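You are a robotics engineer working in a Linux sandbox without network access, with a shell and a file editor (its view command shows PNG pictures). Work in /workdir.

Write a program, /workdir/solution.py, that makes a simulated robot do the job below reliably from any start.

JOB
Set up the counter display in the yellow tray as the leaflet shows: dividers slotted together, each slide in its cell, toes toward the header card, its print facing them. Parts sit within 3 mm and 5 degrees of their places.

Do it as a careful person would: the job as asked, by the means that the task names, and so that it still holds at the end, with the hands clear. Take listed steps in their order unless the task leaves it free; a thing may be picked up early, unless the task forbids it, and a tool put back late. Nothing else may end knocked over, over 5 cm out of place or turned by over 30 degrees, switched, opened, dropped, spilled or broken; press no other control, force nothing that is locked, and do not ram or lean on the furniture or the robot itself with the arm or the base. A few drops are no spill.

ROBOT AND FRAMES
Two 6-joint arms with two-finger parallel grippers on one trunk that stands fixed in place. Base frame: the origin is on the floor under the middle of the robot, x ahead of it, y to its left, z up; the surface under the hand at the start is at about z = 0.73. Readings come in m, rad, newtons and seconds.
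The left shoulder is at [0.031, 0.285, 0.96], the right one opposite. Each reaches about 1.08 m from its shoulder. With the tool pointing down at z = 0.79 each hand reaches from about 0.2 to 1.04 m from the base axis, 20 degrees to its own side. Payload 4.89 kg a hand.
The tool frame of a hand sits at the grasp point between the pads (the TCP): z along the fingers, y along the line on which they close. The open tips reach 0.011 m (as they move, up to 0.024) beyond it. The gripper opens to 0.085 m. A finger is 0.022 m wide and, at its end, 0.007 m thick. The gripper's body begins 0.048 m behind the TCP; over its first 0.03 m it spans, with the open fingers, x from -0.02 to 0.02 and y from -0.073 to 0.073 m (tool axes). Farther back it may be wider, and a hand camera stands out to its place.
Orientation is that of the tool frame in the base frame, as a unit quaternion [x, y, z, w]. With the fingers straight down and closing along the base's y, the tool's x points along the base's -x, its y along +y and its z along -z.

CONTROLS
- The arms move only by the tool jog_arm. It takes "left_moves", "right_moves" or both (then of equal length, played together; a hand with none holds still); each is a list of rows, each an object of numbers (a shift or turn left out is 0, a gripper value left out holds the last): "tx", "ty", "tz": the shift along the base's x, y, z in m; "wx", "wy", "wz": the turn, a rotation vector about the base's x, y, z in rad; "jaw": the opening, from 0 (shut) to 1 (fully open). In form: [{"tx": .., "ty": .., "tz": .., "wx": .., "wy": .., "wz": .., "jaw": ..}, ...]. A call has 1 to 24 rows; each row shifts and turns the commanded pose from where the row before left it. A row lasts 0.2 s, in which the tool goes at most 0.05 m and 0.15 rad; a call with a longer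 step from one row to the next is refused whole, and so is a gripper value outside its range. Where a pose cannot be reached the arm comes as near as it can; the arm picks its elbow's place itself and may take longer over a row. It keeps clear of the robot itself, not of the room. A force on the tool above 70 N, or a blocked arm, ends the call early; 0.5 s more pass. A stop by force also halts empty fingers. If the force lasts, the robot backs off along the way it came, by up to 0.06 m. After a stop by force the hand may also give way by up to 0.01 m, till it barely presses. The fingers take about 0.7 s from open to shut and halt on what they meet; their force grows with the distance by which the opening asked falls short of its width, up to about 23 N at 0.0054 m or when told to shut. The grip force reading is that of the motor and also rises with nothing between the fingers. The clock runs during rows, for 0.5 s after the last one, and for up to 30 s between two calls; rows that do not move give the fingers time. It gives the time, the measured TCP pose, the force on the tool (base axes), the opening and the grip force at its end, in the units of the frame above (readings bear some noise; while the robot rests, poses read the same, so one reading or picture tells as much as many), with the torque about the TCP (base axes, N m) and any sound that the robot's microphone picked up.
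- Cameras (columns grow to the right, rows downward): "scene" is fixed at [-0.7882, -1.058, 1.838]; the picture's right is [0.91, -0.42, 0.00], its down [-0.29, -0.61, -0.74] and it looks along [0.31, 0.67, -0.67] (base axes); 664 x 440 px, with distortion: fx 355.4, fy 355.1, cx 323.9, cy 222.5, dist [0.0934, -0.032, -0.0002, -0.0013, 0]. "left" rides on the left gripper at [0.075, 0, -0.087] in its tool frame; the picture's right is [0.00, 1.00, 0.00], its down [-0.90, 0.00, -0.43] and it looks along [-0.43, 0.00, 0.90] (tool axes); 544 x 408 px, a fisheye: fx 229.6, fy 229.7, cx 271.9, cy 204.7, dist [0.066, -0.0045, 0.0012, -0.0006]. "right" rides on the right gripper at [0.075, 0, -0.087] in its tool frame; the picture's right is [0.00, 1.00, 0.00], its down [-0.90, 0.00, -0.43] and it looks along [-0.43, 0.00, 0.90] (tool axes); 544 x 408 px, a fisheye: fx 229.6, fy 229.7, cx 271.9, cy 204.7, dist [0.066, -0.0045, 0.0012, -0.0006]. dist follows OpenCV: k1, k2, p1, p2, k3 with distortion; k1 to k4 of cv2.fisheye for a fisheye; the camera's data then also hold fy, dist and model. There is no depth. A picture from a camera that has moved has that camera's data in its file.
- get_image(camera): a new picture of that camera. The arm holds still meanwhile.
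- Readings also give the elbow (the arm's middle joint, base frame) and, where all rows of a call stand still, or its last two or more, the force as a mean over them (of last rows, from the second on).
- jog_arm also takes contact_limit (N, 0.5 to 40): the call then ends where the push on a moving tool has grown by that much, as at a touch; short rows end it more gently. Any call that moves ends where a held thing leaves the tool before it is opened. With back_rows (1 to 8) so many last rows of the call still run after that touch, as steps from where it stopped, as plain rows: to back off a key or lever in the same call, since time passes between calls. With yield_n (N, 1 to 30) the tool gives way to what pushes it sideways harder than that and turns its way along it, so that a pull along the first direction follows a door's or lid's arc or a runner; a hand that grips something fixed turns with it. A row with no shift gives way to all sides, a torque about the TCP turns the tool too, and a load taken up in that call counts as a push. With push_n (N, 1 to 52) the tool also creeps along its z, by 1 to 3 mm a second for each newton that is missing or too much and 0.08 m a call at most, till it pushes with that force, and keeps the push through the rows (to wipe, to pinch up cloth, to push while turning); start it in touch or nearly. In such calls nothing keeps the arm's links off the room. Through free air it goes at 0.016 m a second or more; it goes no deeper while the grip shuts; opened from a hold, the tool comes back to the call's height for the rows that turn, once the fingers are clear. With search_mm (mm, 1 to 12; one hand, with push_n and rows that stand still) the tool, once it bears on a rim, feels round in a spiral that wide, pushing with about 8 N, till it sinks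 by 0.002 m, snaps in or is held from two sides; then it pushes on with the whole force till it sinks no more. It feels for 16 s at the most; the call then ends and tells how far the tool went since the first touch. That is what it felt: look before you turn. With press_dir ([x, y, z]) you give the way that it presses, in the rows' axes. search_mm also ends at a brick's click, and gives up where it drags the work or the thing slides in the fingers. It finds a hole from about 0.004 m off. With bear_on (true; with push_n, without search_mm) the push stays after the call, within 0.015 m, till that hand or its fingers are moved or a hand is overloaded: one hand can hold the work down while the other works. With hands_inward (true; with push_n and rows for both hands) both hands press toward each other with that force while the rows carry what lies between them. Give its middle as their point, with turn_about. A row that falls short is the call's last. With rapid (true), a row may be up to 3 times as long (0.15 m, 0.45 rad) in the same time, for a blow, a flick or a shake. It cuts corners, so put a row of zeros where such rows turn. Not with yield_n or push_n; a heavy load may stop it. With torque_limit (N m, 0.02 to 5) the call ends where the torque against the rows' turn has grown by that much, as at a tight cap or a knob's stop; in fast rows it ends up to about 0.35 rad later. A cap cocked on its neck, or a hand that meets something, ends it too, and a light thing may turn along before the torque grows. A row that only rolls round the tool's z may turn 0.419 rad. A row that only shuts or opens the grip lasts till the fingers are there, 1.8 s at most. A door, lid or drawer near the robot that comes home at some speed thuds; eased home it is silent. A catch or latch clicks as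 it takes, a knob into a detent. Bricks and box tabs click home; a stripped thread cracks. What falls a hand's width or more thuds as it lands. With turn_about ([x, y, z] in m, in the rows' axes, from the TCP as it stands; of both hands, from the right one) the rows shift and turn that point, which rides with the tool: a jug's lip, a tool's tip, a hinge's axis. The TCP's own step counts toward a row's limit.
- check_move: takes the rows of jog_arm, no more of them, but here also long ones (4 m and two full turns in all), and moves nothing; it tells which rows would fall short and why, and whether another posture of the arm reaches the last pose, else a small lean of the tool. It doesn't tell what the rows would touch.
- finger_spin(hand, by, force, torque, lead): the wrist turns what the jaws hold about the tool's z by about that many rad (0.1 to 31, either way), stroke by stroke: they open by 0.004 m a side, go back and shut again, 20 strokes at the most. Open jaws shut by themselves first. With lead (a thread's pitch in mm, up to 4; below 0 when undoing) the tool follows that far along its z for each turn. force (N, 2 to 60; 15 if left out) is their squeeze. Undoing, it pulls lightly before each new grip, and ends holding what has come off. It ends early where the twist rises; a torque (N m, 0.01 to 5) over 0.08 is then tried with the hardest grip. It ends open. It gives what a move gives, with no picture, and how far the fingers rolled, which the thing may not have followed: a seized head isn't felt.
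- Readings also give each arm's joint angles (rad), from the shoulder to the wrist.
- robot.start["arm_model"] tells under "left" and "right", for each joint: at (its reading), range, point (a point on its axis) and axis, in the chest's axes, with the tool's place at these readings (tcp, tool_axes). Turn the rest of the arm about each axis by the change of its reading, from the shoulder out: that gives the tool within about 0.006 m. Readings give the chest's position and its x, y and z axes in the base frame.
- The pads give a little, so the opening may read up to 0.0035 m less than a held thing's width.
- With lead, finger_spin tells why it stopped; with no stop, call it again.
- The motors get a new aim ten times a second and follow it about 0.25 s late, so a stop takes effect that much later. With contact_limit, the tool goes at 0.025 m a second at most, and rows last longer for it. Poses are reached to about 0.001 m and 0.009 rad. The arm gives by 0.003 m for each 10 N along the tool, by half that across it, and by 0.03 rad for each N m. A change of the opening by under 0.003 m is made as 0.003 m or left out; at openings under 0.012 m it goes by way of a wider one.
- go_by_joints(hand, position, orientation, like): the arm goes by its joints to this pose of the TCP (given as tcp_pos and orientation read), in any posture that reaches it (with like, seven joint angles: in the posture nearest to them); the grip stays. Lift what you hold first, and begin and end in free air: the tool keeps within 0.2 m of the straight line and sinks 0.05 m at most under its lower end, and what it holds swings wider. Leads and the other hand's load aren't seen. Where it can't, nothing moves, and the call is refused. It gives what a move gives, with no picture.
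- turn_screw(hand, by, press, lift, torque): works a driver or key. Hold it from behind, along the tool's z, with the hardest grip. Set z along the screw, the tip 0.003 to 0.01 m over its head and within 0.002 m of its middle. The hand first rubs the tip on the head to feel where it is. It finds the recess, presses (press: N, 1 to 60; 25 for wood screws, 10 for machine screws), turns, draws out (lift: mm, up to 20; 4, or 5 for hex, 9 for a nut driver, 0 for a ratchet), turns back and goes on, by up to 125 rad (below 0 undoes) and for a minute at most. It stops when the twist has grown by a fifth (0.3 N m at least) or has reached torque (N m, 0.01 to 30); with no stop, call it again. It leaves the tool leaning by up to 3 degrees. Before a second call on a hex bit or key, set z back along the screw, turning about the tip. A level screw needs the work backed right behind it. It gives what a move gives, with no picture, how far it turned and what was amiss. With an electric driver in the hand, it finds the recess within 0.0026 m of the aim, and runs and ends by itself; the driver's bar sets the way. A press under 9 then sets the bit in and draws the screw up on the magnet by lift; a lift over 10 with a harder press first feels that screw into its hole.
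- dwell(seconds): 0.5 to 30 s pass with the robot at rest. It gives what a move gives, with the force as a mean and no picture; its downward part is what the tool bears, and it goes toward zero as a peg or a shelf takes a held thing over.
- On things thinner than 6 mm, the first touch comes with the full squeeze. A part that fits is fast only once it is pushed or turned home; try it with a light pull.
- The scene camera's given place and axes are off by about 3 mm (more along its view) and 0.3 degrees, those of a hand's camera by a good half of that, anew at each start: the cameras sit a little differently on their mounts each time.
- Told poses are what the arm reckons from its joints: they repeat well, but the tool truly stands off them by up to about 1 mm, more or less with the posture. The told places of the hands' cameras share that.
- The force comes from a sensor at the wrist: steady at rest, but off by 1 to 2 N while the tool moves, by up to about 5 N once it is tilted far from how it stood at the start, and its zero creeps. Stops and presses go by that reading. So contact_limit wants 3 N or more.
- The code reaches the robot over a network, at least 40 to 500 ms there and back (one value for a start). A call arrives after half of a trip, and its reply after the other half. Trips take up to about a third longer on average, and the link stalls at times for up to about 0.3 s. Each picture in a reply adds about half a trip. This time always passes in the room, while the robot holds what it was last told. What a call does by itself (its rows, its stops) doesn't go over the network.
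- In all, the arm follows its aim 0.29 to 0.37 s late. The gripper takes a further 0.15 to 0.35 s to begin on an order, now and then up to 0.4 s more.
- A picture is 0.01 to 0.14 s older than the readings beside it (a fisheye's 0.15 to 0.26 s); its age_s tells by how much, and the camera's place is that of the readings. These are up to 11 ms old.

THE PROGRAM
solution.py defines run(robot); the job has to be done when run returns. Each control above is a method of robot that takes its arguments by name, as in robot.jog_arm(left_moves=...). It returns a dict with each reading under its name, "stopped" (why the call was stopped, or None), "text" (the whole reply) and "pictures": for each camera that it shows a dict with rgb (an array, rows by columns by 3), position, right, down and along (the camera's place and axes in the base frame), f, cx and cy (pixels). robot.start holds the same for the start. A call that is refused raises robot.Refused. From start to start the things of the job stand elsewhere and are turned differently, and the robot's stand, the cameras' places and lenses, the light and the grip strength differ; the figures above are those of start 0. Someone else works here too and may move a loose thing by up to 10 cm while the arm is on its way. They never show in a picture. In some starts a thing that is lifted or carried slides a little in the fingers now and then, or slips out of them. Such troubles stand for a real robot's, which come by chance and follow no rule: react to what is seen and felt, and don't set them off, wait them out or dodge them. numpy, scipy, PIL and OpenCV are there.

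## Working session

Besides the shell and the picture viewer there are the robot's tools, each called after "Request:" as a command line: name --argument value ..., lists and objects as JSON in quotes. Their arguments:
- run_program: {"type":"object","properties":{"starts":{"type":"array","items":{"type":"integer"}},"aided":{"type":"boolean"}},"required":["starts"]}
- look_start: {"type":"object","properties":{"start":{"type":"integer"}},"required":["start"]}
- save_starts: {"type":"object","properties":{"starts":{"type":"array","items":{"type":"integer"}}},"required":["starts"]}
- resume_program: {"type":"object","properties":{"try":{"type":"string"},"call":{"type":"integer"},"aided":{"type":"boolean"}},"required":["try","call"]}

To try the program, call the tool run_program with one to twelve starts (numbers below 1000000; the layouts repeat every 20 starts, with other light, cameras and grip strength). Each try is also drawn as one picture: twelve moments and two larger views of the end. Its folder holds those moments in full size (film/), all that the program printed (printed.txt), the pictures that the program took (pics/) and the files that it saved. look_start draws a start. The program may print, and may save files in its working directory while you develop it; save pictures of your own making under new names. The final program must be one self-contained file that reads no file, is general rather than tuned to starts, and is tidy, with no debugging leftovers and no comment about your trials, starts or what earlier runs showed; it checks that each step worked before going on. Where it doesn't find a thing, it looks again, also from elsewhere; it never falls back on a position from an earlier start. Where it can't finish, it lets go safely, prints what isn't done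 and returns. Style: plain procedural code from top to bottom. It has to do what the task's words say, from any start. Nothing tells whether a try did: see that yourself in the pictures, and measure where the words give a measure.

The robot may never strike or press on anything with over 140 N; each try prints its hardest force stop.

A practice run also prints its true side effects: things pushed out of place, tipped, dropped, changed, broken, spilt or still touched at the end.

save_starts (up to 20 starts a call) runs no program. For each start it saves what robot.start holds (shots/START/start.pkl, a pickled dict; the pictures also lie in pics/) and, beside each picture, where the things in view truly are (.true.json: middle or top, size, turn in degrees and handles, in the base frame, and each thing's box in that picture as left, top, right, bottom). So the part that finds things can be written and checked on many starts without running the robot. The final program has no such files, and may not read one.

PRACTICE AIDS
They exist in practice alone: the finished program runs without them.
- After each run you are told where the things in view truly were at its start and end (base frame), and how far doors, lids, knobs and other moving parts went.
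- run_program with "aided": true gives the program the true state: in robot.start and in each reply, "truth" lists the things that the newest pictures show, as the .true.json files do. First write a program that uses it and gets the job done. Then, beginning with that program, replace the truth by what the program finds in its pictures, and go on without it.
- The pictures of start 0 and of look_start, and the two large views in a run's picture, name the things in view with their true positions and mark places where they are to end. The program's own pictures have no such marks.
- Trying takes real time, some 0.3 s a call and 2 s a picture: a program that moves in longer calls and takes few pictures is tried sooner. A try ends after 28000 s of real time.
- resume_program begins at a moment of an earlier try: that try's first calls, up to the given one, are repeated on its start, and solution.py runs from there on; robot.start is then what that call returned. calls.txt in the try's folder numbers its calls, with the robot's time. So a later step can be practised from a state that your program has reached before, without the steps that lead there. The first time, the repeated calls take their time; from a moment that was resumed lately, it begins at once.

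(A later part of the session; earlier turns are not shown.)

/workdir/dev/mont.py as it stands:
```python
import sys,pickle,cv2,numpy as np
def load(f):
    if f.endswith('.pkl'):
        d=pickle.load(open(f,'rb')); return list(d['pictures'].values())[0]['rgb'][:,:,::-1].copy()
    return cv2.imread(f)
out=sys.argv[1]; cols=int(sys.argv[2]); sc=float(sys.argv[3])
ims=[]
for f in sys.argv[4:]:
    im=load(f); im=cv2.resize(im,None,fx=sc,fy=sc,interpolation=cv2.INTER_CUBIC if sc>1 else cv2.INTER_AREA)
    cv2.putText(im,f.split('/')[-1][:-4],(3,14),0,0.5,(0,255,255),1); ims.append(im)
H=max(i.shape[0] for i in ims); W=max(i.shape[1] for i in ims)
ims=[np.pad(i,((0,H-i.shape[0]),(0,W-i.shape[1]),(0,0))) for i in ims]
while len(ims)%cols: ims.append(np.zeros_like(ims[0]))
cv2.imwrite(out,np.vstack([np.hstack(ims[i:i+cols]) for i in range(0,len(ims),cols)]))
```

View /tmp/a.png

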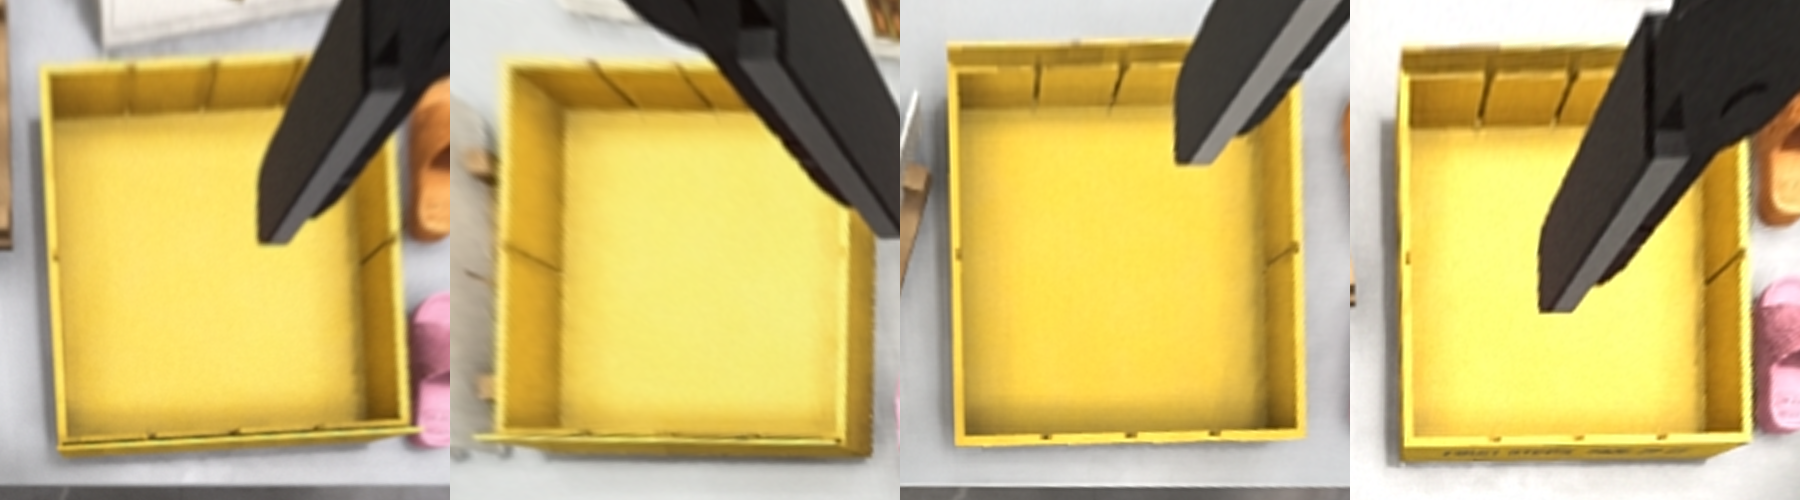

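```bash
cd /workdir; cat > dev/base.py <<'E'
import numpy as np, cv2, pickle
from scipy.spatial.transform import Rotation as Rot
ST={}; CMD={}
DOWN=np.array([[-1.,0,0],[0,1,0],[0,0,-1]])
def Rz(a): return Rot.from_euler('z',a,degrees=True).as_matrix()
def Ry(a): return Rot.from_euler('y',a,degrees=True).as_matrix()
def Rx(a): return Rot.from_euler('x',a,degrees=True).as_matrix()
def ori(yaw=0,pitch=0,roll=0): return Rz(yaw)@Ry(-pitch)@Rx(roll)@DOWN
def upd(r):
    for k,v in r.items():
        if k not in('pictures',): ST[k]=v
    for h in('left','right'):
        if h not in CMD: CMD[h]=pose(h)
    return r
def pose(h): return np.array(ST[h+'_tcp_pos']),Rot.from_quat(ST[h+'_orientation']).as_matrix()
def rows_to(h,p,R,jaw=None,step=0.045,astep=0.14):
    p0,R0=CMD[h]
    d=np.array(p)-p0; w=Rot.from_matrix(R@R0.T).as_rotvec()
    n=max(1,int(np.ceil(max(np.linalg.norm(d)/step,np.linalg.norm(w)/astep))))
    r=dict(zip(('tx','ty','tz','wx','wy','wz'),[float(x) for x in np.r_[d,w]/n]))
    if jaw is not None: r['jaw']=jaw
    return [dict(r) for _ in range(n)]
def go(robot,h,p,R,jaw=None,step=0.045,tag='',**kw):
    rows=rows_to(h,p,R,jaw,step); CMD[h]=(np.array(p,float),R)
    while rows:
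        r=upd(robot.jog_arm(**{h+'_moves':rows[:24]},**kw)); rows=rows[24:]
        if r['stopped']: print('STOP',r['stopped']); CMD[h]=pose(h); break
    p1,R1=pose(h)
    print(tag,h,'t',ST['time'],'at',p1,'err',np.round((p1-p)*1000,1),'rot',np.round(np.degrees(Rot.from_matrix(R1@R.T).as_rotvec()),2),'F',ST[h+'_contact_force'],'T',ST[h+'_torque'],'w',ST[h+'_grip_width'],ST[h+'_finger_force'])
    return r
def rel(robot,h,d,**kw): return go(robot,h,CMD[h][0]+d,CMD[h][1],**kw)
def jaw(robot,h,w): return rel(robot,h,np.zeros(3),jaw=w/0.085,tag='jaw')
CAM=np.array([0.075,0,-0.087])
def cam_at(robot,h,c,R,**kw):
    return go(robot,h,np.array(c)-R@CAM,R,**kw)
def snap(robot,h,name):
    r=upd(robot.get_image(camera=h))
    pickle.dump({k:v for k,v in r.items()},open(name+'.pkl','wb'))
    return r['pictures'][h]
def thing(name,k=0): return [t for t in ST['truth'] if t['name']==name][k]
def show(name): print([(t['name'],t['centre'],t['yaw'],t['tilt']) for t in ST['truth'] if name in t['name']])
E
cat > dev/e3.py <<'E'
def run(robot):
    upd(robot.start)
    T=thing('display tray'); S=thing('card stand'); D=thing('three-slot divider'); D4=thing('one-slot divider',0); H=thing('header card')
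    sl=[t for t in ST['truth'] if 'slide' in t['name']]
    t=np.array(T['centre']); ty=T['yaw']+90; sy=S['yaw']+90
    go(robot,'left',[t[0],t[1],0.95],ori(0))
    for k in range(3): rel(robot,'left',np.zeros(3),tag='zero')
    for k in range(6): rel(robot,'left',np.array([0.0003,0,0]),tag='x.3')
    for k in range(6): rel(robot,'left',np.array([0,-0.0005,0]),tag='y.5')
    for k in range(6): rel(robot,'left',np.array([0,0,-0.005]),step=0.001,tag='z5')
    d=np.array(D['centre']); R=ori(sy)
    go(robot,'left',[d[0],d[1],0.92],R,jaw=0.016/0.085)
    go(robot,'left',[d[0],d[1],0.81],R,step=0.01,contact_limit=5); snap(robot,'left','d0')
    go(robot,'left',[d[0],d[1],0.776],R,step=0.005,contact_limit=5); snap(robot,'left','d1'); show('header')
    jaw(robot,'left',0); snap(robot,'left','d2')
    rel(robot,'left',[0,0,0.05],step=0.01); snap(robot,'left','d3')
    rel(robot,'left',[0,0,0.11]); 
    go(robot,'left',[t[0]-0.002,t[1],0.93],ori(ty-90))
    go(robot,'left',[t[0]-0.002,t[1],0.776+0.04],ori(ty-90)); snap(robot,'left','d4'); show('three')
    cam_at(robot,'right',[t[0]-0.22,t[1]-0.2,1.0],ori(ty,35))
    cam_at(robot,'right',[t[0]-0.22,t[1],0.95],ori(ty,35)); snap(robot,'right','d5')
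    rel(robot,'left',[0,0,-0.047],step=0.002,contact_limit=5); snap(robot,'right','d6'); show('three'); show('tray')
    rel(robot,'left',[0,0,0]); 
    jaw(robot,'left',0.02); rel(robot,'left',[0,0,0.05]); snap(robot,'right','d7'); show('three'); show('tray')
    rel(robot,'left',[0,0,0.11])
    cam_at(robot,'right',[t[0]-0.1,t[1]-0.35,1.05],ori(0))
    # end grip
    d=np.array(D4['centre']); R=ori(sy,30); g=d+Rz(sy)@[-0.139,0,0.017+0.003]
    go(robot,'left',[g[0]-0.02,g[1],0.93],R,jaw=0.016/0.085)
    go(robot,'left',g+[0,0,0.04]-R[:,2]*0.03,R,step=0.02); snap(robot,'left','e0')
    go(robot,'left',g,R,step=0.005,contact_limit=5); snap(robot,'left','e1'); show('header')
    jaw(robot,'left',0)
    rel(robot,'left',[0,0,0.05],step=0.01); snap(robot,'left','e2'); show('one-slot'); show('header')
    g=t+Rz(ty)@[-0.002-0.139,0.067,0]; g[2]=0.733+0.034+0.003+0.045
    go(robot,'left',g,ori(ty,30),step=0.02)
    cam_at(robot,'right',[t[0],t[1]-0.3,1.0],ori(ty+90,35))
    cam_at(robot,'right',[t[0],t[1]+0.067-0.22,0.95],ori(ty+90,35)); snap(robot,'right','e3'); snap(robot,'left','e4'); show('one-slot')
    rel(robot,'left',[0,0,-0.035],step=0.002,contact_limit=5); snap(robot,'right','e5'); show('one-slot'); show('tray')
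    jaw(robot,'left',0.02); rel(robot,'left',[0,0,0.05]); snap(robot,'right','e6'); show('one-slot'); show('tray')
    go(robot,'left',[0.5,0.25,1.0],ori(0))
    # slide
    s=sl[0]; p=np.array(s['centre']); y=s['yaw']+90; R=ori(y+90)
    g=p+Rz(y)@[0.014,0,0]; g[2]=0.73+0.021+0.021
    go(robot,'right',g+[0,0,0.12],R,jaw=0.066/0.085)
    go(robot,'right',g+[0,0,0.05],R); snap(robot,'right','s0')
    go(robot,'right',g,R,step=0.005,contact_limit=5); snap(robot,'right','s1')
    jaw(robot,'right',0); snap(robot,'right','s2'); show('blue')
    rel(robot,'right',[0,0,0.06],step=0.02); snap(robot,'right','s3'); show('blue')
    upd(robot.dwell(seconds=20)); snap(robot,'right','s4'); show('blue')
    c=t+Rz(ty)@[0.071+0.014,0.1005,0]; c[2]=g[2]+0.003
    go(robot,'right',c+[0,0,0.055],ori(ty+90),step=0.03); snap(robot,'right','s5'); show('blue')
    go(robot,'right',c,ori(ty+90),step=0.005,contact_limit=5); snap(robot,'right','s6'); show('blue')
    jaw(robot,'right',0.062); rel(robot,'right',[0,0,0.05],step=0.02); snap(robot,'right','s7'); show('blue')
E
cat dev/base.py dev/e3.py > solution.py
```

```text
(no output)
```

Request:
run_program --starts '[0]' --aided true

```text
start 0: the program ran to its end; ended at 158 s after 83 calls; force stops 0; side effects: none; picture: runs/005_start0/film.png
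truly, at the start (base frame, m): display tray middle [0.579, 0.034, 0.756], turned -88.0 degrees; three-slot divider middle [0.572, 0.358, 0.755], turned 18.0 degrees; one-slot divider middle [0.56, 0.394, 0.755], turned 18.0 degrees; one-slot divider middle [0.583, 0.322, 0.755], turned 18.0 degrees; one-slot divider middle [0.595, 0.286, 0.755], turned 18.0 degrees; header card middle [0.549, 0.427, 0.805], turned 18.0 degrees; blue slide middle [0.677, -0.242, 0.752], turned -93.0 degrees; blue slide middle [0.483, -0.337, 0.752], turned -92.0 degrees; pink slide middle [0.65, -0.419, 0.752], turned -90.0 degrees; pink slide middle [0.486, -0.161, 0.752], turned -85.0 degrees; orange slide middle [0.473, -0.417, 0.752], turned -86.0 degrees; orange slide middle [0.67, -0.158, 0.752], turned -87.0 degrees; green slide middle [0.494, -0.244, 0.752], turned -88.0 degrees; green slide middle [0.672, -0.324, 0.752], turned -84.0 degrees; card stand middle [0.572, 0.358, 0.741], turned -72.0 degrees; leaflet middle [0.896, -0.149, 0.863], turned -81.0 degrees
truly, at the end (base frame, m): display tray middle [0.579, 0.034, 0.756], turned -88.0 degrees; three-slot divider middle [0.577, 0.034, 0.751], turned -87.0 degrees; one-slot divider middle [0.56, 0.394, 0.755], turned 18.0 degrees; one-slot divider middle [0.583, 0.322, 0.755], turned 18.0 degrees; one-slot divider middle [0.595, 0.286, 0.755], turned 18.0 degrees; header card middle [0.549, 0.427, 0.805], turned 18.0 degrees; blue slide middle [0.647, 0.136, 0.756], turned -88.0 degrees; blue slide middle [0.483, -0.337, 0.752], turned -92.0 degrees; pink slide middle [0.65, -0.419, 0.752], turned -90.0 degrees; pink slide middle [0.486, -0.161, 0.752], turned -85.0 degrees; orange slide middle [0.473, -0.417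, 0.752], turned -86.0 degrees; orange slide middle [0.67, -0.158, 0.752], turned -87.0 degrees; green slide middle [0.494, -0.244, 0.752], turned -88.0 degrees; green slide middle [0.672, -0.324, 0.752], turned -84.0 degrees; card stand middle [0.572, 0.358, 0.741], turned -72.0 degrees; leaflet middle [0.896, -0.149, 0.863], turned -81.0 degrees
77 ] err [-0.5  0.3 47. ] rot [-0.24  0.2   0.19] F [0.2, 0.4, -0.7] T [-0.06, -0.03, -0.03] w 0.0198 0.1
[('one-slot divider', [0.56, 0.394, 0.755], 18.0, 0), ('one-slot divider', [0.583, 0.322, 0.755], 18.0, 0), ('one-slot divider', [0.595, 0.286, 0.755], 18.0, 0)]
[('display tray', [0.579, 0.034, 0.756], -88.0, 0)]
 left t 111.9 at [0.4988 0.2507 1.0473] err [-1.2  0.7 47.3] rot [-0.11 -0.23  0.11] F [0.2, 0.3, -0.6] T [-0.05, -0.01, -0.01] w 0.0198 0.0
 right t 114.1 at [ 0.6902 -0.2449  0.8929] err [-0.8 -2.2  0.9] rot [0.41 0.07 0.  ] F [0.0, 0.1, 0.0] T [-0.03, 0.02, -0.01] w 0.0666 0.1
 right t 115.5 at [ 0.6905 -0.2445  0.8229] err [-0.5 -1.8  0.9] rot [0.25 0.07 0.  ] F [-0.7, 0.4, 0.4] T [-0.05, -0.1, 0.01] w 0.0659 0.0
 right t 119.2 at [ 0.6905 -0.2446  0.7736] err [-0.5 -1.9  1.6] rot [ 0.16 -0.    0.  ] F [-0.7, 0.2, 0.4] T [-0.02, -0.1, 0.01] w 0.0659 0.0
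jaw right t 122.3 at [ 0.6909 -0.2447  0.7753] err [-0.1 -2.   3.3] rot [-0.01 -0.32 -0.08] F [0.0, -0.6, 3.9] T [-0.05, -0.24, -0.01] w 0.0333 17.9
[('blue slide', [0.678, -0.242, 0.753], -93.0, 1), ('blue slide', [0.483, -0.337, 0.752], -92.0, 0)]
 right t 124.6 at [ 0.6901 -0.2446  0.8332] err [-0.9 -1.9  1.2] rot [-0.07  0.25  0.  ] F [-0.4, -0.1, -0.9] T [0.0, -0.06, -0.01] w 0.0301 20.1
[('blue slide', [0.676, -0.242, 0.811], -93.0, 3), ('blue slide', [0.483, -0.337, 0.752], -92.0, 0)]
[('blue slide', [0.676, -0.242, 0.811], -93.0, 3), ('blue slide', [0.483, -0.337, 0.752], -92.0, 0)]
 right t 150.0 at [0.6605 0.1343 0.8309] err [ 0.1 -3.1  0.9] rot [-0.09  0.24 -0.06] F [-0.4, -0.6, -0.9] T [0.08, -0.06, -0.01] w 0.0294 19.6
[('blue slide', [0.647, 0.135, 0.809], -88.0, 3), ('blue slide', [0.483, -0.337, 0.752], -92.0, 0)]
STOP stopped in row 12 (right hand): the force on the tool changed by as much as was asked; the commanded pose now lies on the row's line, as far along as the tool got
 right t 154.0 at [0.6608 0.1347 0.78  ] err [ 0.4 -2.7  5. ] rot [-0.    0.16 -0.06] F [-0.3, 0.5, 0.6] T [-0.04, -0.05, 0.0] w 0.0294 19.1
[('blue slide', [0.647, 0.136, 0.758], -88.0, 3), ('blue slide', [0.483, -0.337, 0.752], -92.0, 0)]
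jaw right t 156.3 at [0.6608 0.1347 0.78  ] err [0. 0. 0.] rot [0. 0. 0.] F [-0.3, 0.0, -0.1] T [-0.01, -0.04, -0.01] w 0.0621 0.1
 right t 157.8 at [0.6607 0.1345 0.8299] err [-0.1 -0.2 -0.1] rot [0. 0. 0.] F [-0.9, 0.0, -0.9] T [-0.01, -0.12, -0.01] w 0.0621 0.0
[('blue slide', [0.647, 0.136, 0.756], -88.0, 0), ('blue slide', [0.483, -0.337, 0.752], -92.0, 0)]
```

```bash
cd /workdir/runs/005_start0; head -66 printed.txt | cut -c1-230; python3 ../../dev/mont.py /tmp/a.png 4 0.87 d[13567].pkl e[013].pkl s[0237].pkl
```

```text
 left t 1.8 at [0.5785 0.0335 0.9503] err [-0.5 -0.5  0.3] rot [0.23 0.11 0.  ] F [0.1, 0.6, 0.8] T [-0.09, 0.02, 0.0] w 0.0851 0.0
zero left t 3.0 at [0.5786 0.0338 0.9504] err [-0.4 -0.2  0.4] rot [0.11 0.   0.  ] F [-0.2, 0.7, 0.4] T [-0.1, -0.02, 0.01] w 0.0851 0.0
zero left t 4.2 at [0.5786 0.0338 0.9504] err [-0.4 -0.2  0.4] rot [0.11 0.   0.  ] F [-0.3, 1.0, 0.2] T [-0.13, -0.03, 0.0] w 0.0851 0.1
zero left t 5.4 at [0.5786 0.0338 0.9504] err [-0.4 -0.2  0.4] rot [0.11 0.   0.  ] F [-0.2, 0.7, 0.4] T [-0.09, -0.01, 0.02] w 0.0851 0.1
x.3 left t 6.5 at [0.5786 0.0338 0.9504] err [-0.7 -0.2  0.4] rot [0.11 0.   0.  ] F [-0.4, 0.9, 0.2] T [-0.11, -0.04, 0.01] w 0.0851 0.0
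x.3 left t 7.7 at [0.5798 0.0342 0.9503] err [0.2 0.2 0.3] rot [0.11 0.   0.  ] F [0.2, 0.8, 0.4] T [-0.12, 0.02, 0.0] w 0.0851 0.1
x.3 left t 8.9 at [0.5796 0.0341 0.9503] err [-0.3  0.1  0.3] rot [0.11 0.   0.  ] F [-0.1, 0.8, 0.3] T [-0.13, -0.01, 0.01] w 0.0851 0.0
x.3 left t 10.1 at [0.5796 0.0341 0.9503] err [-0.6  0.1  0.3] rot [0.11 0.   0.  ] F [0.2, 0.8, 0.3] T [-0.11, 0.04, 0.01] w 0.0851 0.2
x.3 left t 11.3 at [0.5796 0.0341 0.9503] err [-0.9  0.1  0.3] rot [0.11 0.   0.  ] F [0.2, 0.8, 0.2] T [-0.12, 0.03, 0.02] w 0.0851 0.1
x.3 left t 12.4 at [0.5807 0.0334 0.9504] err [-0.1 -0.6  0.4] rot [0.11 0.   0.  ] F [-0.5, 0.5, 0.0] T [-0.08, -0.08, 0.0] w 0.0851 0.0
y.5 left t 13.6 at [0.5806 0.0335 0.9503] err [-0.2  0.   0.3] rot [0.11 0.   0.  ] F [-0.4, 0.4, 0.0] T [-0.08, -0.08, 0.02] w 0.0851 0.1
y.5 left t 14.8 at [0.5806 0.0334 0.9503] err [-0.2  0.4  0.3] rot [0.11 0.   0.  ] F [-0.2, 0.6, -0.1] T [-0.1, -0.06, 0.02] w 0.0851 0.1
y.5 left t 16.0 at [0.58   0.0325 0.9503] err [-0.8  0.   0.3] rot [0.11 0.   0.  ] F [-0.3, 0.5, -0.1] T [-0.07, -0.05, 0.01] w 0.0851 0.1
y.5 left t 17.1 at [0.581  0.0323 0.9504] err [0.2 0.3 0.4] rot [0.11 0.   0.  ] F [-0.2, 0.4, -0.1] T [-0.05, -0.04, 0.01] w 0.0851 0.1
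y.5 left t 18.3 at [0.5805 0.0312 0.9504] err [-0.3 -0.3  0.4] rot [0.11 0.   0.  ] F [-0.1, 0.8, 0.1] T [-0.11, -0.03, 0.01] w 0.0851 0.2
y.5 left t 19.5 at [0.5805 0.0312 0.9503] err [-0.3  0.2  0.3] rot [0.11 0.   0.  ] F [-0.1, 0.6, 0.0] T [-0.08, -0.03, 0.0] w 0.0851 0.0
z5 left t 21.7 at [0.5806 0.0314 0.9453] err [-0.2  0.4  0.3] rot [0.11 0.   0.  ] F [-0.1, 0.4, 0.3] T [-0.04, -0.02, 0.01] w 0.0851 0.1
z5 left t 23.8 at [0.5805 0.0314 0.9409] err [-0.3  0.4  0.9] rot [0.11 0.   0.  ] F [0.2, 0.4, 0.9] T [-0.05, 0.03, 0.02] w 0.0851 0.0
z5 left t 26.0 at [0.5807 0.0312 0.9361] err [-0.1  0.2  1.1] rot [0.11 0.   0.  ] F [0.1, 0.2, 1.0] T [-0.03, 0.01, 0.0] w 0.0851 0.1
z5 left t 28.2 at [0.5807 0.0315 0.9309] err [-0.1  0.5  0.9] rot [0.11 0.   0.  ] F [0.1, 0.1, 0.5] T [-0.02, -0.02, 0.0] w 0.0851 0.0
z5 left t 30.4 at [0.5807 0.0313 0.926 ] err [-0.1  0.3  1. ] rot [0.11 0.   0.  ] F [0.2, 0.5, 0.9] T [-0.05, 0.03, -0.01] w 0.0851 0.0
z5 left t 32.5 at [0.5806 0.0315 0.921 ] err [-0.2  0.5  1. ] rot [0.11 0.   0.  ] F [-0.6, 0.3, 0.7] T [-0.03, -0.07, 0.02] w 0.0851 0.0
 left t 35.3 at [0.5718 0.3581 0.9214] err [-0.2  0.1  1.4] rot [-0.13  0.1   0.06] F [-0.8, -0.1, 0.5] T [0.01, -0.12, -0.02] w 0.0163 0.1
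 left t 40.7 at [0.5714 0.3581 0.8117] err [-0.6  0.1  1.7] rot [-0.13  0.1  -0.05] F [-0.2, -0.1, 0.7] T [0.03, -0.03, 0.01] w 0.0163 0.1
 left t 43.5 at [0.5721 0.3583 0.7771] err [0.1 0.3 1.1] rot [-0.13  0.1  -0.05] F [-0.1, 0.3, 0.6] T [-0.06, 0.0, -0.01] w 0.0163 0.0
[('header card', [0.549, 0.427, 0.805], 18.0, 3)]
jaw left t 45.8 at [0.5721 0.3584 0.7773] err [0.1 0.4 1.3] rot [-0.13  0.1   0.06] F [0.0, 0.3, 0.9] T [-0.03, 0.03, 0.01] w 0.0029 18.8
 left t 48.4 at [0.5718 0.358  0.8268] err [-0.2  0.   0.8] rot [-0.13  0.1   0.06] F [-0.8, 0.2, -0.4] T [-0.03, -0.11, 0.0] w 0.0029 18.5
 left t 50.5 at [0.5717 0.3582 0.9373] err [-0.3  0.2  1.3] rot [-0.13  0.1   0.06] F [0.2, 0.4, -1.0] T [-0.06, 0.01, 0.0] w 0.0029 18.3
 left t 54.3 at [0.5772 0.0345 0.9313] err [0.2 0.5 1.3] rot [ 0.   -0.16  0.11] F [-0.1, 0.7, 0.2] T [-0.09, -0.01, -0.01] w 0.0029 18.4
 left t 55.9 at [0.5769 0.0346 0.8176] err [-0.1  0.6  1.6] rot [ 0.   -0.16  0.27] F [0.2, 0.4, 0.7] T [-0.03, 0.03, 0.01] w 0.0029 18.5
[('three-slot divider', [0.577, 0.035, 0.795], -88.0, 0)]
 right t 58.8 at [ 0.4698 -0.1618  0.9716] err [-0.5  0.3 -0.2] rot [ 0.21  0.2  -0.01] F [1.0, 0.5, 0.9] T [-0.07, 0.22, -0.03] w 0.0851 0.0
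 right t 60.8 at [0.4701 0.0356 0.9223] err [-0.2 -2.3  0.5] rot [-0.12  0.19 -0.11] F [0.7, 0.2, 0.7] T [-0.04, 0.17, 0.01] w 0.0851 0.1
 left t 67.1 at [0.5769 0.0346 0.8154] err [-0.1  0.6 46.4] rot [ 0.   -0.16  0.27] F [0.1, 0.3, 0.3] T [-0.03, 0.01, 0.0] w 0.0029 18.4
[('three-slot divider', [0.577, 0.035, 0.793], -88.0, 0)]
[('display tray', [0.579, 0.034, 0.756], -88.0, 0)]
 left t 68.8 at [0.5769 0.0346 0.8154] err [-0.1  0.6 46.4] rot [ 0.   -0.16  0.27] F [0.0, 0.4, 0.3] T [-0.06, 0.0, -0.01] w 0.0029 18.5
jaw left t 70.3 at [0.5769 0.0346 0.8154] err [-0.1  0.6 46.4] rot [ 0.   -0.16  0.27] F [0.0, 0.3, 0.4] T [-0.05, 0.0, 0.0] w 0.0198 0.1
 left t 71.7 at [0.5775 0.0347 0.8652] err [ 0.5  0.7 46.2] rot [ 0.   -0.16  0.27] F [-0.2, 0.8, -0.5] T [-0.12, -0.04, 0.0] w 0.0198 0.1
[('three-slot divider', [0.577, 0.034, 0.751], -87.0, 0)]
[('display tray', [0.579, 0.034, 0.756], -88.0, 0)]
 left t 73.8 at [0.577  0.0349 0.9752] err [ 0.   0.9 46.2] rot [ 0.   -0.16  0.27] F [0.2, 0.6, -0.6] T [-0.07, 0.03, -0.02] w 0.0198 0.0
 right t 76.6 at [ 0.5543 -0.3183  0.9634] err [ 0.3 -2.3  0.4] rot [0.23 0.11 0.23] F [-0.7, 0.3, 0.0] T [-0.06, -0.09, -0.01] w 0.0851 0.2
 left t 80.3 at [0.4078 0.3516 0.9765] err [-0.   0.6 46.5] rot [-0.14  0.05 -0.16] F [0.4, 0.3, 0.3] T [-0.03, 0.05, -0.01] w 0.016 0.0
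 left t 82.3 at [0.4136 0.347  0.8882] err [ 0.1  0.6 47.2] rot [-0.01  0.1  -0.26] F [0.3, 0.9, 0.4] T [-0.14, 0.08, -0.04] w 0.016 0.1
 left t 86.6 at [0.4277 0.3509 0.8221] err [-0.1 -0.1 47.1] rot [-0.01  0.1  -0.26] F [0.2, 1.1, 0.3] T [-0.16, 0.04, -0.04] w 0.016 0.0
[('header card', [0.549, 0.427, 0.805], 18.0, 3)]
jaw left t 88.7 at [0.4276 0.3509 0.8221] err [-0.2 -0.1 47.1] rot [-0.04  0.06  0.34] F [0.2, 1.5, 0.7] T [-0.23, 0.07, -0.07] w 0.0 18.4
 left t 90.8 at [0.4277 0.3512 0.8718] err [-0.1  0.2 46.8] rot [-0.04  0.06  0.34] F [0.5, 1.2, -0.1] T [-0.17, 0.07, -0.06] w 0.0 18.5
[('one-slot divider', [0.56, 0.394, 0.755], 18.0, 0), ('one-slot divider', [0.583, 0.322, 0.755], 18.0, 0), ('one-slot divider', [0.595, 0.286, 0.755], 18.0, 0)]
[('header card', [0.549, 0.427, 0.805], 18.0, 3)]
 left t 94.9 at [0.435  0.0961 0.8614] err [-0.7  0.1 46.4] rot [-0.12  0.09  0.22] F [0.4, 1.1, 0.3] T [-0.16, 0.07, -0.07] w 0.0 18.3
 right t 98.5 at [ 0.575  -0.1568  0.9731] err [-0.1 -2.1  1.3] rot [ 0.08 -0.17  0.16] F [-0.8, -0.1, -1.0] T [0.1, -0.1, -0.06] w 0.0851 0.1
 right t 100.3 at [ 0.5741 -0.0092  0.9227] err [-1.  -1.5  0.9] rot [-0.1  -0.15  0.08] F [-0.5, -0.2, -1.5] T [0.16, -0.06, -0.05] w 0.0851 0.0
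[('one-slot divider', [0.56, 0.394, 0.755], 18.0, 0), ('one-slot divider', [0.583, 0.322, 0.755], 18.0, 0), ('one-slot divider', [0.595, 0.286, 0.755], 18.0, 0)]
 left t 105.8 at [0.4351 0.0963 0.8275] err [-0.6  0.3 47.5] rot [-0.23  0.09  0.19] F [0.8, 0.5, 0.5] T [-0.08, 0.12, -0.01] w 0.0 19.3
[('one-slot divider', [0.56, 0.394, 0.755], 18.0, 0), ('one-slot divider', [0.583, 0.322, 0.755], 18.0, 0), ('one-slot divider', [0.595, 0.286, 0.755], 18.0, 0)]
[('display tray', [0.579, 0.034, 0.756], -88.0, 0)]
jaw left t 107.9 at [0.4351 0.0963 0.8274] err [-0.6  0.3 47.4] rot [-0.24  0.2   0.19] F [0.8, 0.5, 0.4] T [-0.09, 0.13, 0.0] w 0.0198 0.1
 left t 109.3 at [0.4352 0.0963 0.877 ] err [-0.5  0.3 47. ] rot [-0.24  0.2   0.19] F [0.2, 0.4, -0.7] T [-0.06, -0.03, -0.03] w 0.0198 0.1
[('one-slot divider', [0.56, 0.394, 0.755], 18.0, 0), ('one-slot divider', [0.583, 0.322, 0.755], 18.0, 0), ('one-slot divider', [0.595, 0.286, 0.755], 18.0, 0)]
[('display tray', [0.579, 0.034, 0.756], -88.0, 0)]
 left t 111.9 at [0.4988 0.2507 1.0473] err [-1.2  0.7 47.3] rot [-0.11 -0.23  0.11] F [0.2, 0.3, -0.6] T [-0.05, -0.01, -0.01] w 0.0198 0.0
 right t 114.1 at [ 0.6902 -0.2449  0.8929] err [-0.8 -2.2  0.9] rot [0.41 0.07 0.  ] F [0.0, 0.1, 0.0] T [-0.03, 0.02, -0.01] w 0.0666 0.1
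 right t 115.5 at [ 0.6905 -0.2445  0.8229] err [-0.5 -1.8  0.9] rot [0.25 0.07 0.  ] F [-0.7, 0.4, 0.4] T [-0.05, -0.1, 0.01] w 0.0659 0.0
```

View /tmp/a.png

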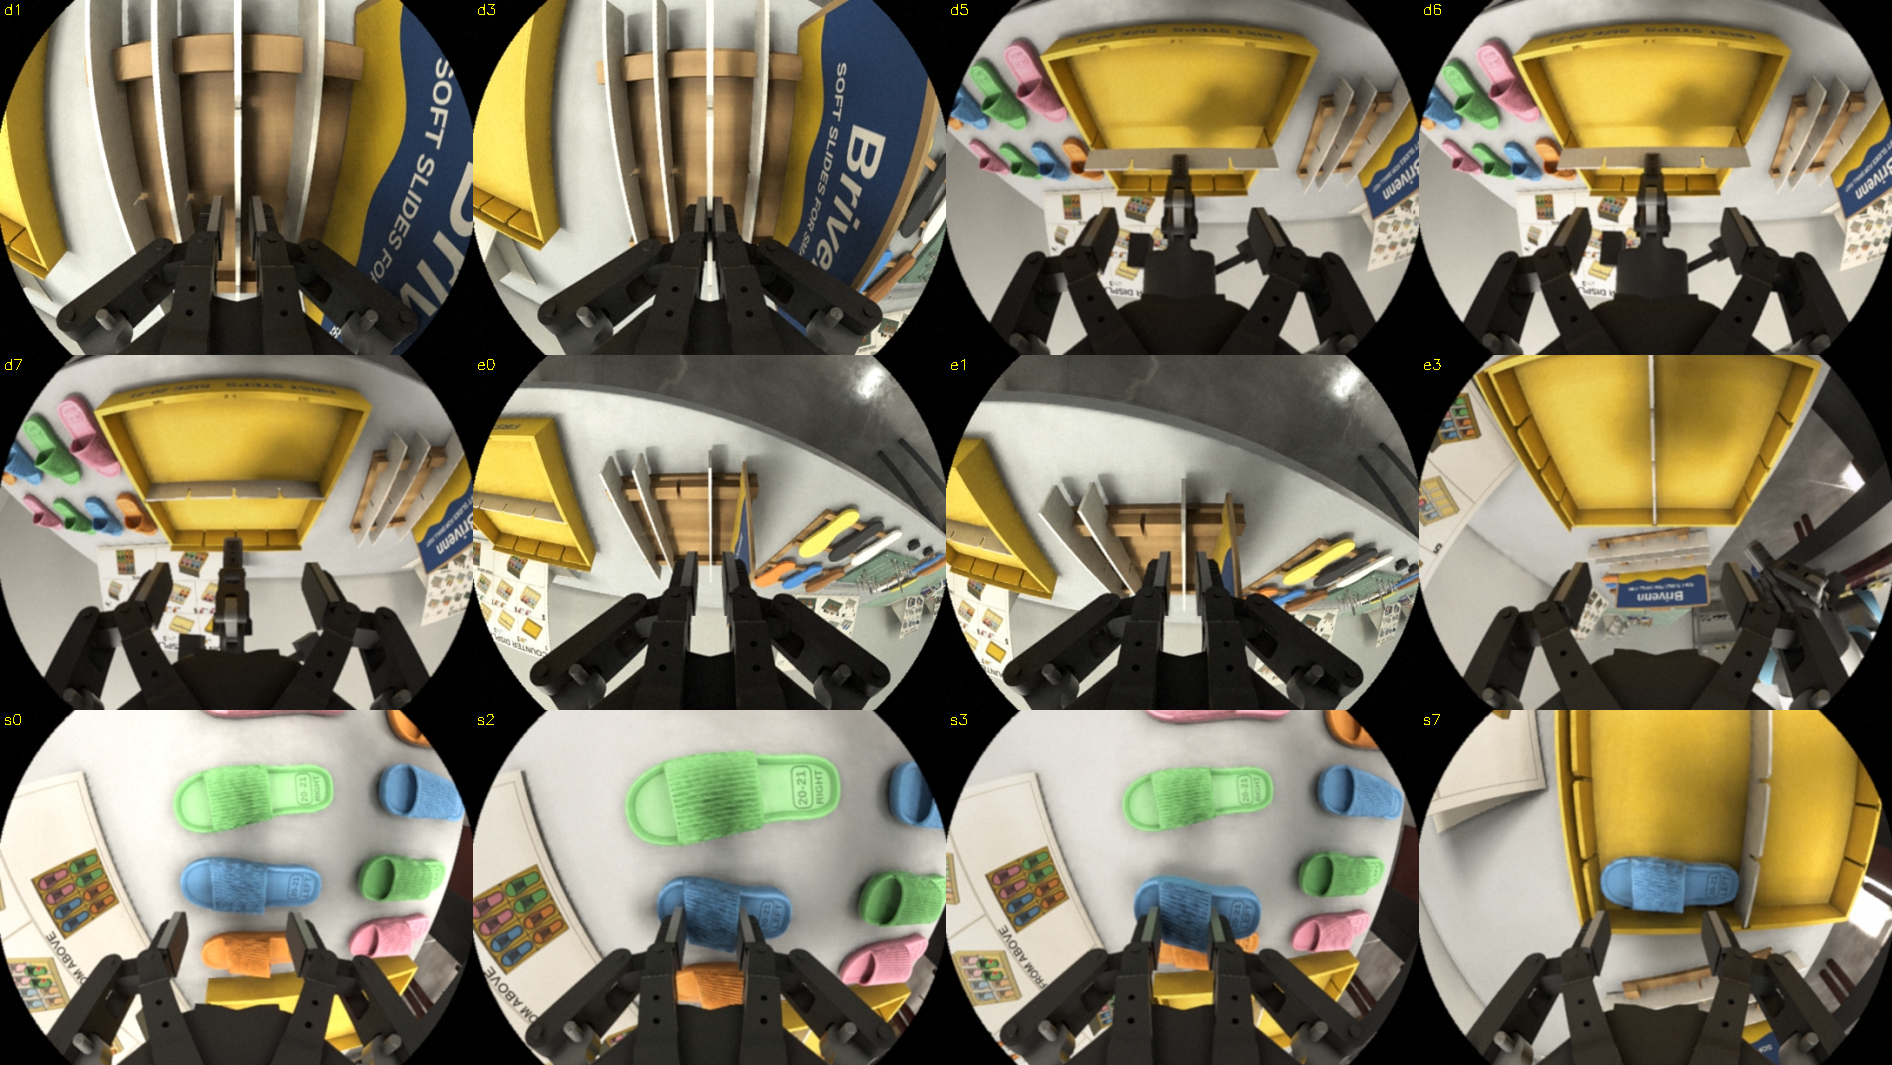

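```bash
cd /workdir/runs/005_start0; sed -n 30,42p calls.txt | cut -c1-300; python3 -c "
import pickle
d=pickle.load(open('d6.pkl','rb')); print(d['text']); print(list(d))"
```

```text
30 48.4 s jog_arm
31 48.8 s get_image
32 50.5 s jog_arm
33 54.3 s jog_arm
34 55.9 s jog_arm
35 56.2 s get_image
36 58.8 s jog_arm
37 60.8 s jog_arm
38 61.2 s get_image
39 67.1 s jog_arm
40 67.4 s get_image
41 68.8 s jog_arm
42 70.3 s jog_arm
taken
['stopped', 'text', 'taken', 'truth', 'pictures']
```

```bash
cd /workdir; cat > dev/e4.py <<'E'
def run(robot):
    upd(robot.start); print(robot.start['text']); print(list(robot.start))
    r=rel(robot,'left',[0,0,-0.02],step=0.002,contact_limit=5); print(r['text'])
    print(robot.check_move(left_moves=[dict(tz=-0.047)]))
    for k in range(4):
        rel(robot,'right',[-0.015,0,0]); print(robot.check_move(left_moves=[dict(tz=-0.047)])['text'])
    r=rel(robot,'left',[0,0,-0.02],step=0.002,contact_limit=5); print(r['text'])
E
cat dev/base.py dev/e4.py > solution.py
```

```text
(no output)
```

Request:
resume_program --try "runs/005_start0" --call 37 --aided true

```text
start 0: the program ran to its end; ended at 74 s after 11 calls; force stops 0; side effects: show spine is still touched; picture: runs/006_start0/film.png
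truly, at the start (base frame, m): display tray middle [0.579, 0.034, 0.756], turned -88.0 degrees; three-slot divider middle [0.572, 0.358, 0.755], turned 18.0 degrees; one-slot divider middle [0.56, 0.394, 0.755], turned 18.0 degrees; one-slot divider middle [0.583, 0.322, 0.755], turned 18.0 degrees; one-slot divider middle [0.595, 0.286, 0.755], turned 18.0 degrees; header card middle [0.549, 0.427, 0.805], turned 18.0 degrees; blue slide middle [0.677, -0.242, 0.752], turned -93.0 degrees; blue slide middle [0.483, -0.337, 0.752], turned -92.0 degrees; pink slide middle [0.65, -0.419, 0.752], turned -90.0 degrees; pink slide middle [0.486, -0.161, 0.752], turned -85.0 degrees; orange slide middle [0.473, -0.417, 0.752], turned -86.0 degrees; orange slide middle [0.67, -0.158, 0.752], turned -87.0 degrees; green slide middle [0.494, -0.244, 0.752], turned -88.0 degrees; green slide middle [0.672, -0.324, 0.752], turned -84.0 degrees; card stand middle [0.572, 0.358, 0.741], turned -72.0 degrees; leaflet middle [0.896, -0.149, 0.863], turned -81.0 degrees
truly, at the end (base frame, m): display tray middle [0.579, 0.035, 0.756], turned -88.0 degrees; three-slot divider middle [0.577, 0.035, 0.773], turned -88.0 degrees; one-slot divider middle [0.56, 0.394, 0.755], turned 18.0 degrees; one-slot divider middle [0.583, 0.322, 0.755], turned 18.0 degrees; one-slot divider middle [0.595, 0.286, 0.755], turned 18.0 degrees; header card middle [0.549, 0.427, 0.805], turned 18.0 degrees; blue slide middle [0.677, -0.242, 0.752], turned -93.0 degrees; blue slide middle [0.483, -0.337, 0.752], turned -92.0 degrees; pink slide middle [0.65, -0.419, 0.752], turned -90.0 degrees; pink slide middle [0.486, -0.161, 0.752], turned -85.0 degrees; orange slide middle [0.473, -0.417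, 0.752], turned -86.0 degrees; orange slide middle [0.67, -0.158, 0.752], turned -87.0 degrees; green slide middle [0.494, -0.244, 0.752], turned -88.0 degrees; green slide middle [0.672, -0.324, 0.752], turned -84.0 degrees; card stand middle [0.572, 0.358, 0.741], turned -72.0 degrees; leaflet middle [0.896, -0.149, 0.863], turned -81.0 degrees
, {'name': 'orange slide', 'centre': [0.67, -0.158, 0.752], 'size': [0.053, 0.134, 0.044], 'yaw': -87.0, 'tilt': 0, 'foot_top_z': [0.73, 0.774]}, {'name': 'green slide', 'centre': [0.494, -0.244, 0.752], 'size': [0.053, 0.134, 0.044], 'yaw': -88.0, 'tilt': 0, 'foot_top_z': [0.73, 0.774]}, {'name': 'green slide', 'centre': [0.672, -0.324, 0.752], 'size': [0.053, 0.134, 0.044], 'yaw': -84.0, 'tilt': 0, 'foot_top_z': [0.73, 0.774]}, {'name': 'card stand', 'centre': [0.572, 0.358, 0.741], 'size': [0.192, 0.22, 0.022], 'yaw': -72.0, 'tilt': 0, 'foot_top_z': [0.73, 0.752]}, {'name': 'leaflet', 'centre': [0.896, -0.149, 0.863], 'size': [0.42, 0.193, 0.265], 'yaw': -81.0, 'tilt': 0, 'foot_top_z': [0.73, 0.995]}], 'pictures': {}}
 right t 65.5 at [0.4552 0.0353 0.922 ] err [ 0.  -0.4 -0.3] rot [0.29 0.   0.21] F [1.4, 0.6, 0.6] T [-0.08, 0.26, -0.02] w 0.0851 0.0
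left hand would fall short: row 1 (row 1: the arm would meet the other arm; short by 0.026 m and 0.0 rad; no clear posture reaches the last pose from here; it does with the tool turned by [-0.017, 0.262, 0.0] rad about the base axes)
 right t 67.0 at [0.44   0.0357 0.9225] err [-0.2  0.   0.2] rot [0.18 0.   0.18] F [1.0, 0.2, 0.5] T [-0.04, 0.2, 0.0] w 0.0851 0.1
every row is in reach
 right t 68.5 at [0.4256 0.0355 0.9224] err [ 0.4 -0.2  0.1] rot [0.18 0.   0.18] F [0.8, 0.8, 1.1] T [-0.1, 0.23, -0.05] w 0.0851 0.0
every row is in reach
 right t 70.0 at [0.4101 0.0358 0.9225] err [-0.1  0.1  0.2] rot [0.18 0.   0.18] F [1.1, 0.2, 0.3] T [-0.04, 0.19, 0.01] w 0.0851 0.1
every row is in reach
 left t 73.5 at [0.5771 0.0354 0.7954] err [ 0.2  0.3 18. ] rot [0. 0. 0.] F [0.0, -0.3, 0.3] T [-0.02, -0.02, 0.0] w 0.0029 18.1
time: 73.5
left_tcp_pos: [0.5771, 0.0354, 0.7954]
left_orientation: [0.693, 0.721, 0.001, 0.001]
left_contact_force: [0.0, -0.3, 0.3]
left_torque: [-0.02, -0.02, 0.0]
left_grip_width: 0.0029
left_finger_force: 18.1
left_joint angles: [0.431, 0.616, 0.0, 1.714, 2.332, 1.571, -1.103]
left_elbow: [0.2799, 0.3109, 1.307]
right_tcp_pos: [0.4103, 0.0358, 0.9224]
right_orientation: [-0.016, 0.954, 0.006, 0.299]
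right_contact_force: [1.1, 0.7, 1.1]
right_torque: [-0.1, 0.25, -0.04]
right_grip_width: 0.0851
right_finger_force: 0.1
right_joint angles: [0.859, 0.295, 0.0, 2.101, 2.838, 2.002, 0.726]
right_elbow: [0.136, -0.3221, 1.3668]
left joints allow a turn about the tool's z of: [1.92, -4.014]
chest position: [0.0001, -0.0, 0.9599]
chest axes: [[1.0, 0.0, 0.0], [0.0, 1.0, 0.0], [0.0, 0.0, 1.0]]
```

```bash
cd /workdir/runs/006_start0; cut -c1-420 printed.txt | grep -v "^left_\|^right_\|^chest" | head -20
```

```text
time: 60.8
right joints allow a turn about the tool's z of: [0.349, 0.0]
['stopped', 'text', 'time', 'left_tcp_pos', 'left_orientation', 'left_contact_force', 'left_torque', 'left_grip_width', 'left_finger_force', 'left_joint angles', 'left_elbow', 'right_tcp_pos', 'right_orientation', 'right_contact_force', 'right_torque', 'right_grip_width', 'right_finger_force', 'right_joint angles', 'right_elbow', "right joints allow a turn about the tool's z of", 'chest position', 'chest axes', 'trut
 left t 64.0 at [0.5771 0.0348 0.8151] err [ 0.2 -0.3 17.7] rot [0. 0. 0.] F [0.3, 0.6, 0.1] T [-0.08, 0.02, 0.02] w 0.0029 18.0
time: 64.0
left joints allow a turn about the tool's z of: [0.0, -4.014]
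{'stopped': None, 'text': 'left hand would fall short: row 1 (row 1: the arm would meet the other arm; short by 0.047 m and 0.0 rad; no clear posture reaches the last pose from here; it does with the tool turned by [-0.017, 0.262, 0.0] rad about the base axes)', 'left hand would fall short': 'row 1 (row 1: the arm would meet the other arm; short by 0.047 m and 0.0 rad; no clear posture reaches the last pose from here
 right t 65.5 at [0.4552 0.0353 0.922 ] err [ 0.  -0.4 -0.3] rot [0.29 0.   0.21] F [1.4, 0.6, 0.6] T [-0.08, 0.26, -0.02] w 0.0851 0.0
left hand would fall short: row 1 (row 1: the arm would meet the other arm; short by 0.026 m and 0.0 rad; no clear posture reaches the last pose from here; it does with the tool turned by [-0.017, 0.262, 0.0] rad about the base axes)
 right t 67.0 at [0.44   0.0357 0.9225] err [-0.2  0.   0.2] rot [0.18 0.   0.18] F [1.0, 0.2, 0.5] T [-0.04, 0.2, 0.0] w 0.0851 0.1
every row is in reach
 right t 68.5 at [0.4256 0.0355 0.9224] err [ 0.4 -0.2  0.1] rot [0.18 0.   0.18] F [0.8, 0.8, 1.1] T [-0.1, 0.23, -0.05] w 0.0851 0.0
every row is in reach
 right t 70.0 at [0.4101 0.0358 0.9225] err [-0.1  0.1  0.2] rot [0.18 0.   0.18] F [1.1, 0.2, 0.3] T [-0.04, 0.19, 0.01] w 0.0851 0.1
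every row is in reach
 left t 73.5 at [0.5771 0.0354 0.7954] err [ 0.2  0.3 18. ] rot [0. 0. 0.] F [0.0, -0.3, 0.3] T [-0.02, -0.02, 0.0] w 0.0029 18.1
time: 73.5
left joints allow a turn about the tool's z of: [1.92, -4.014]
```

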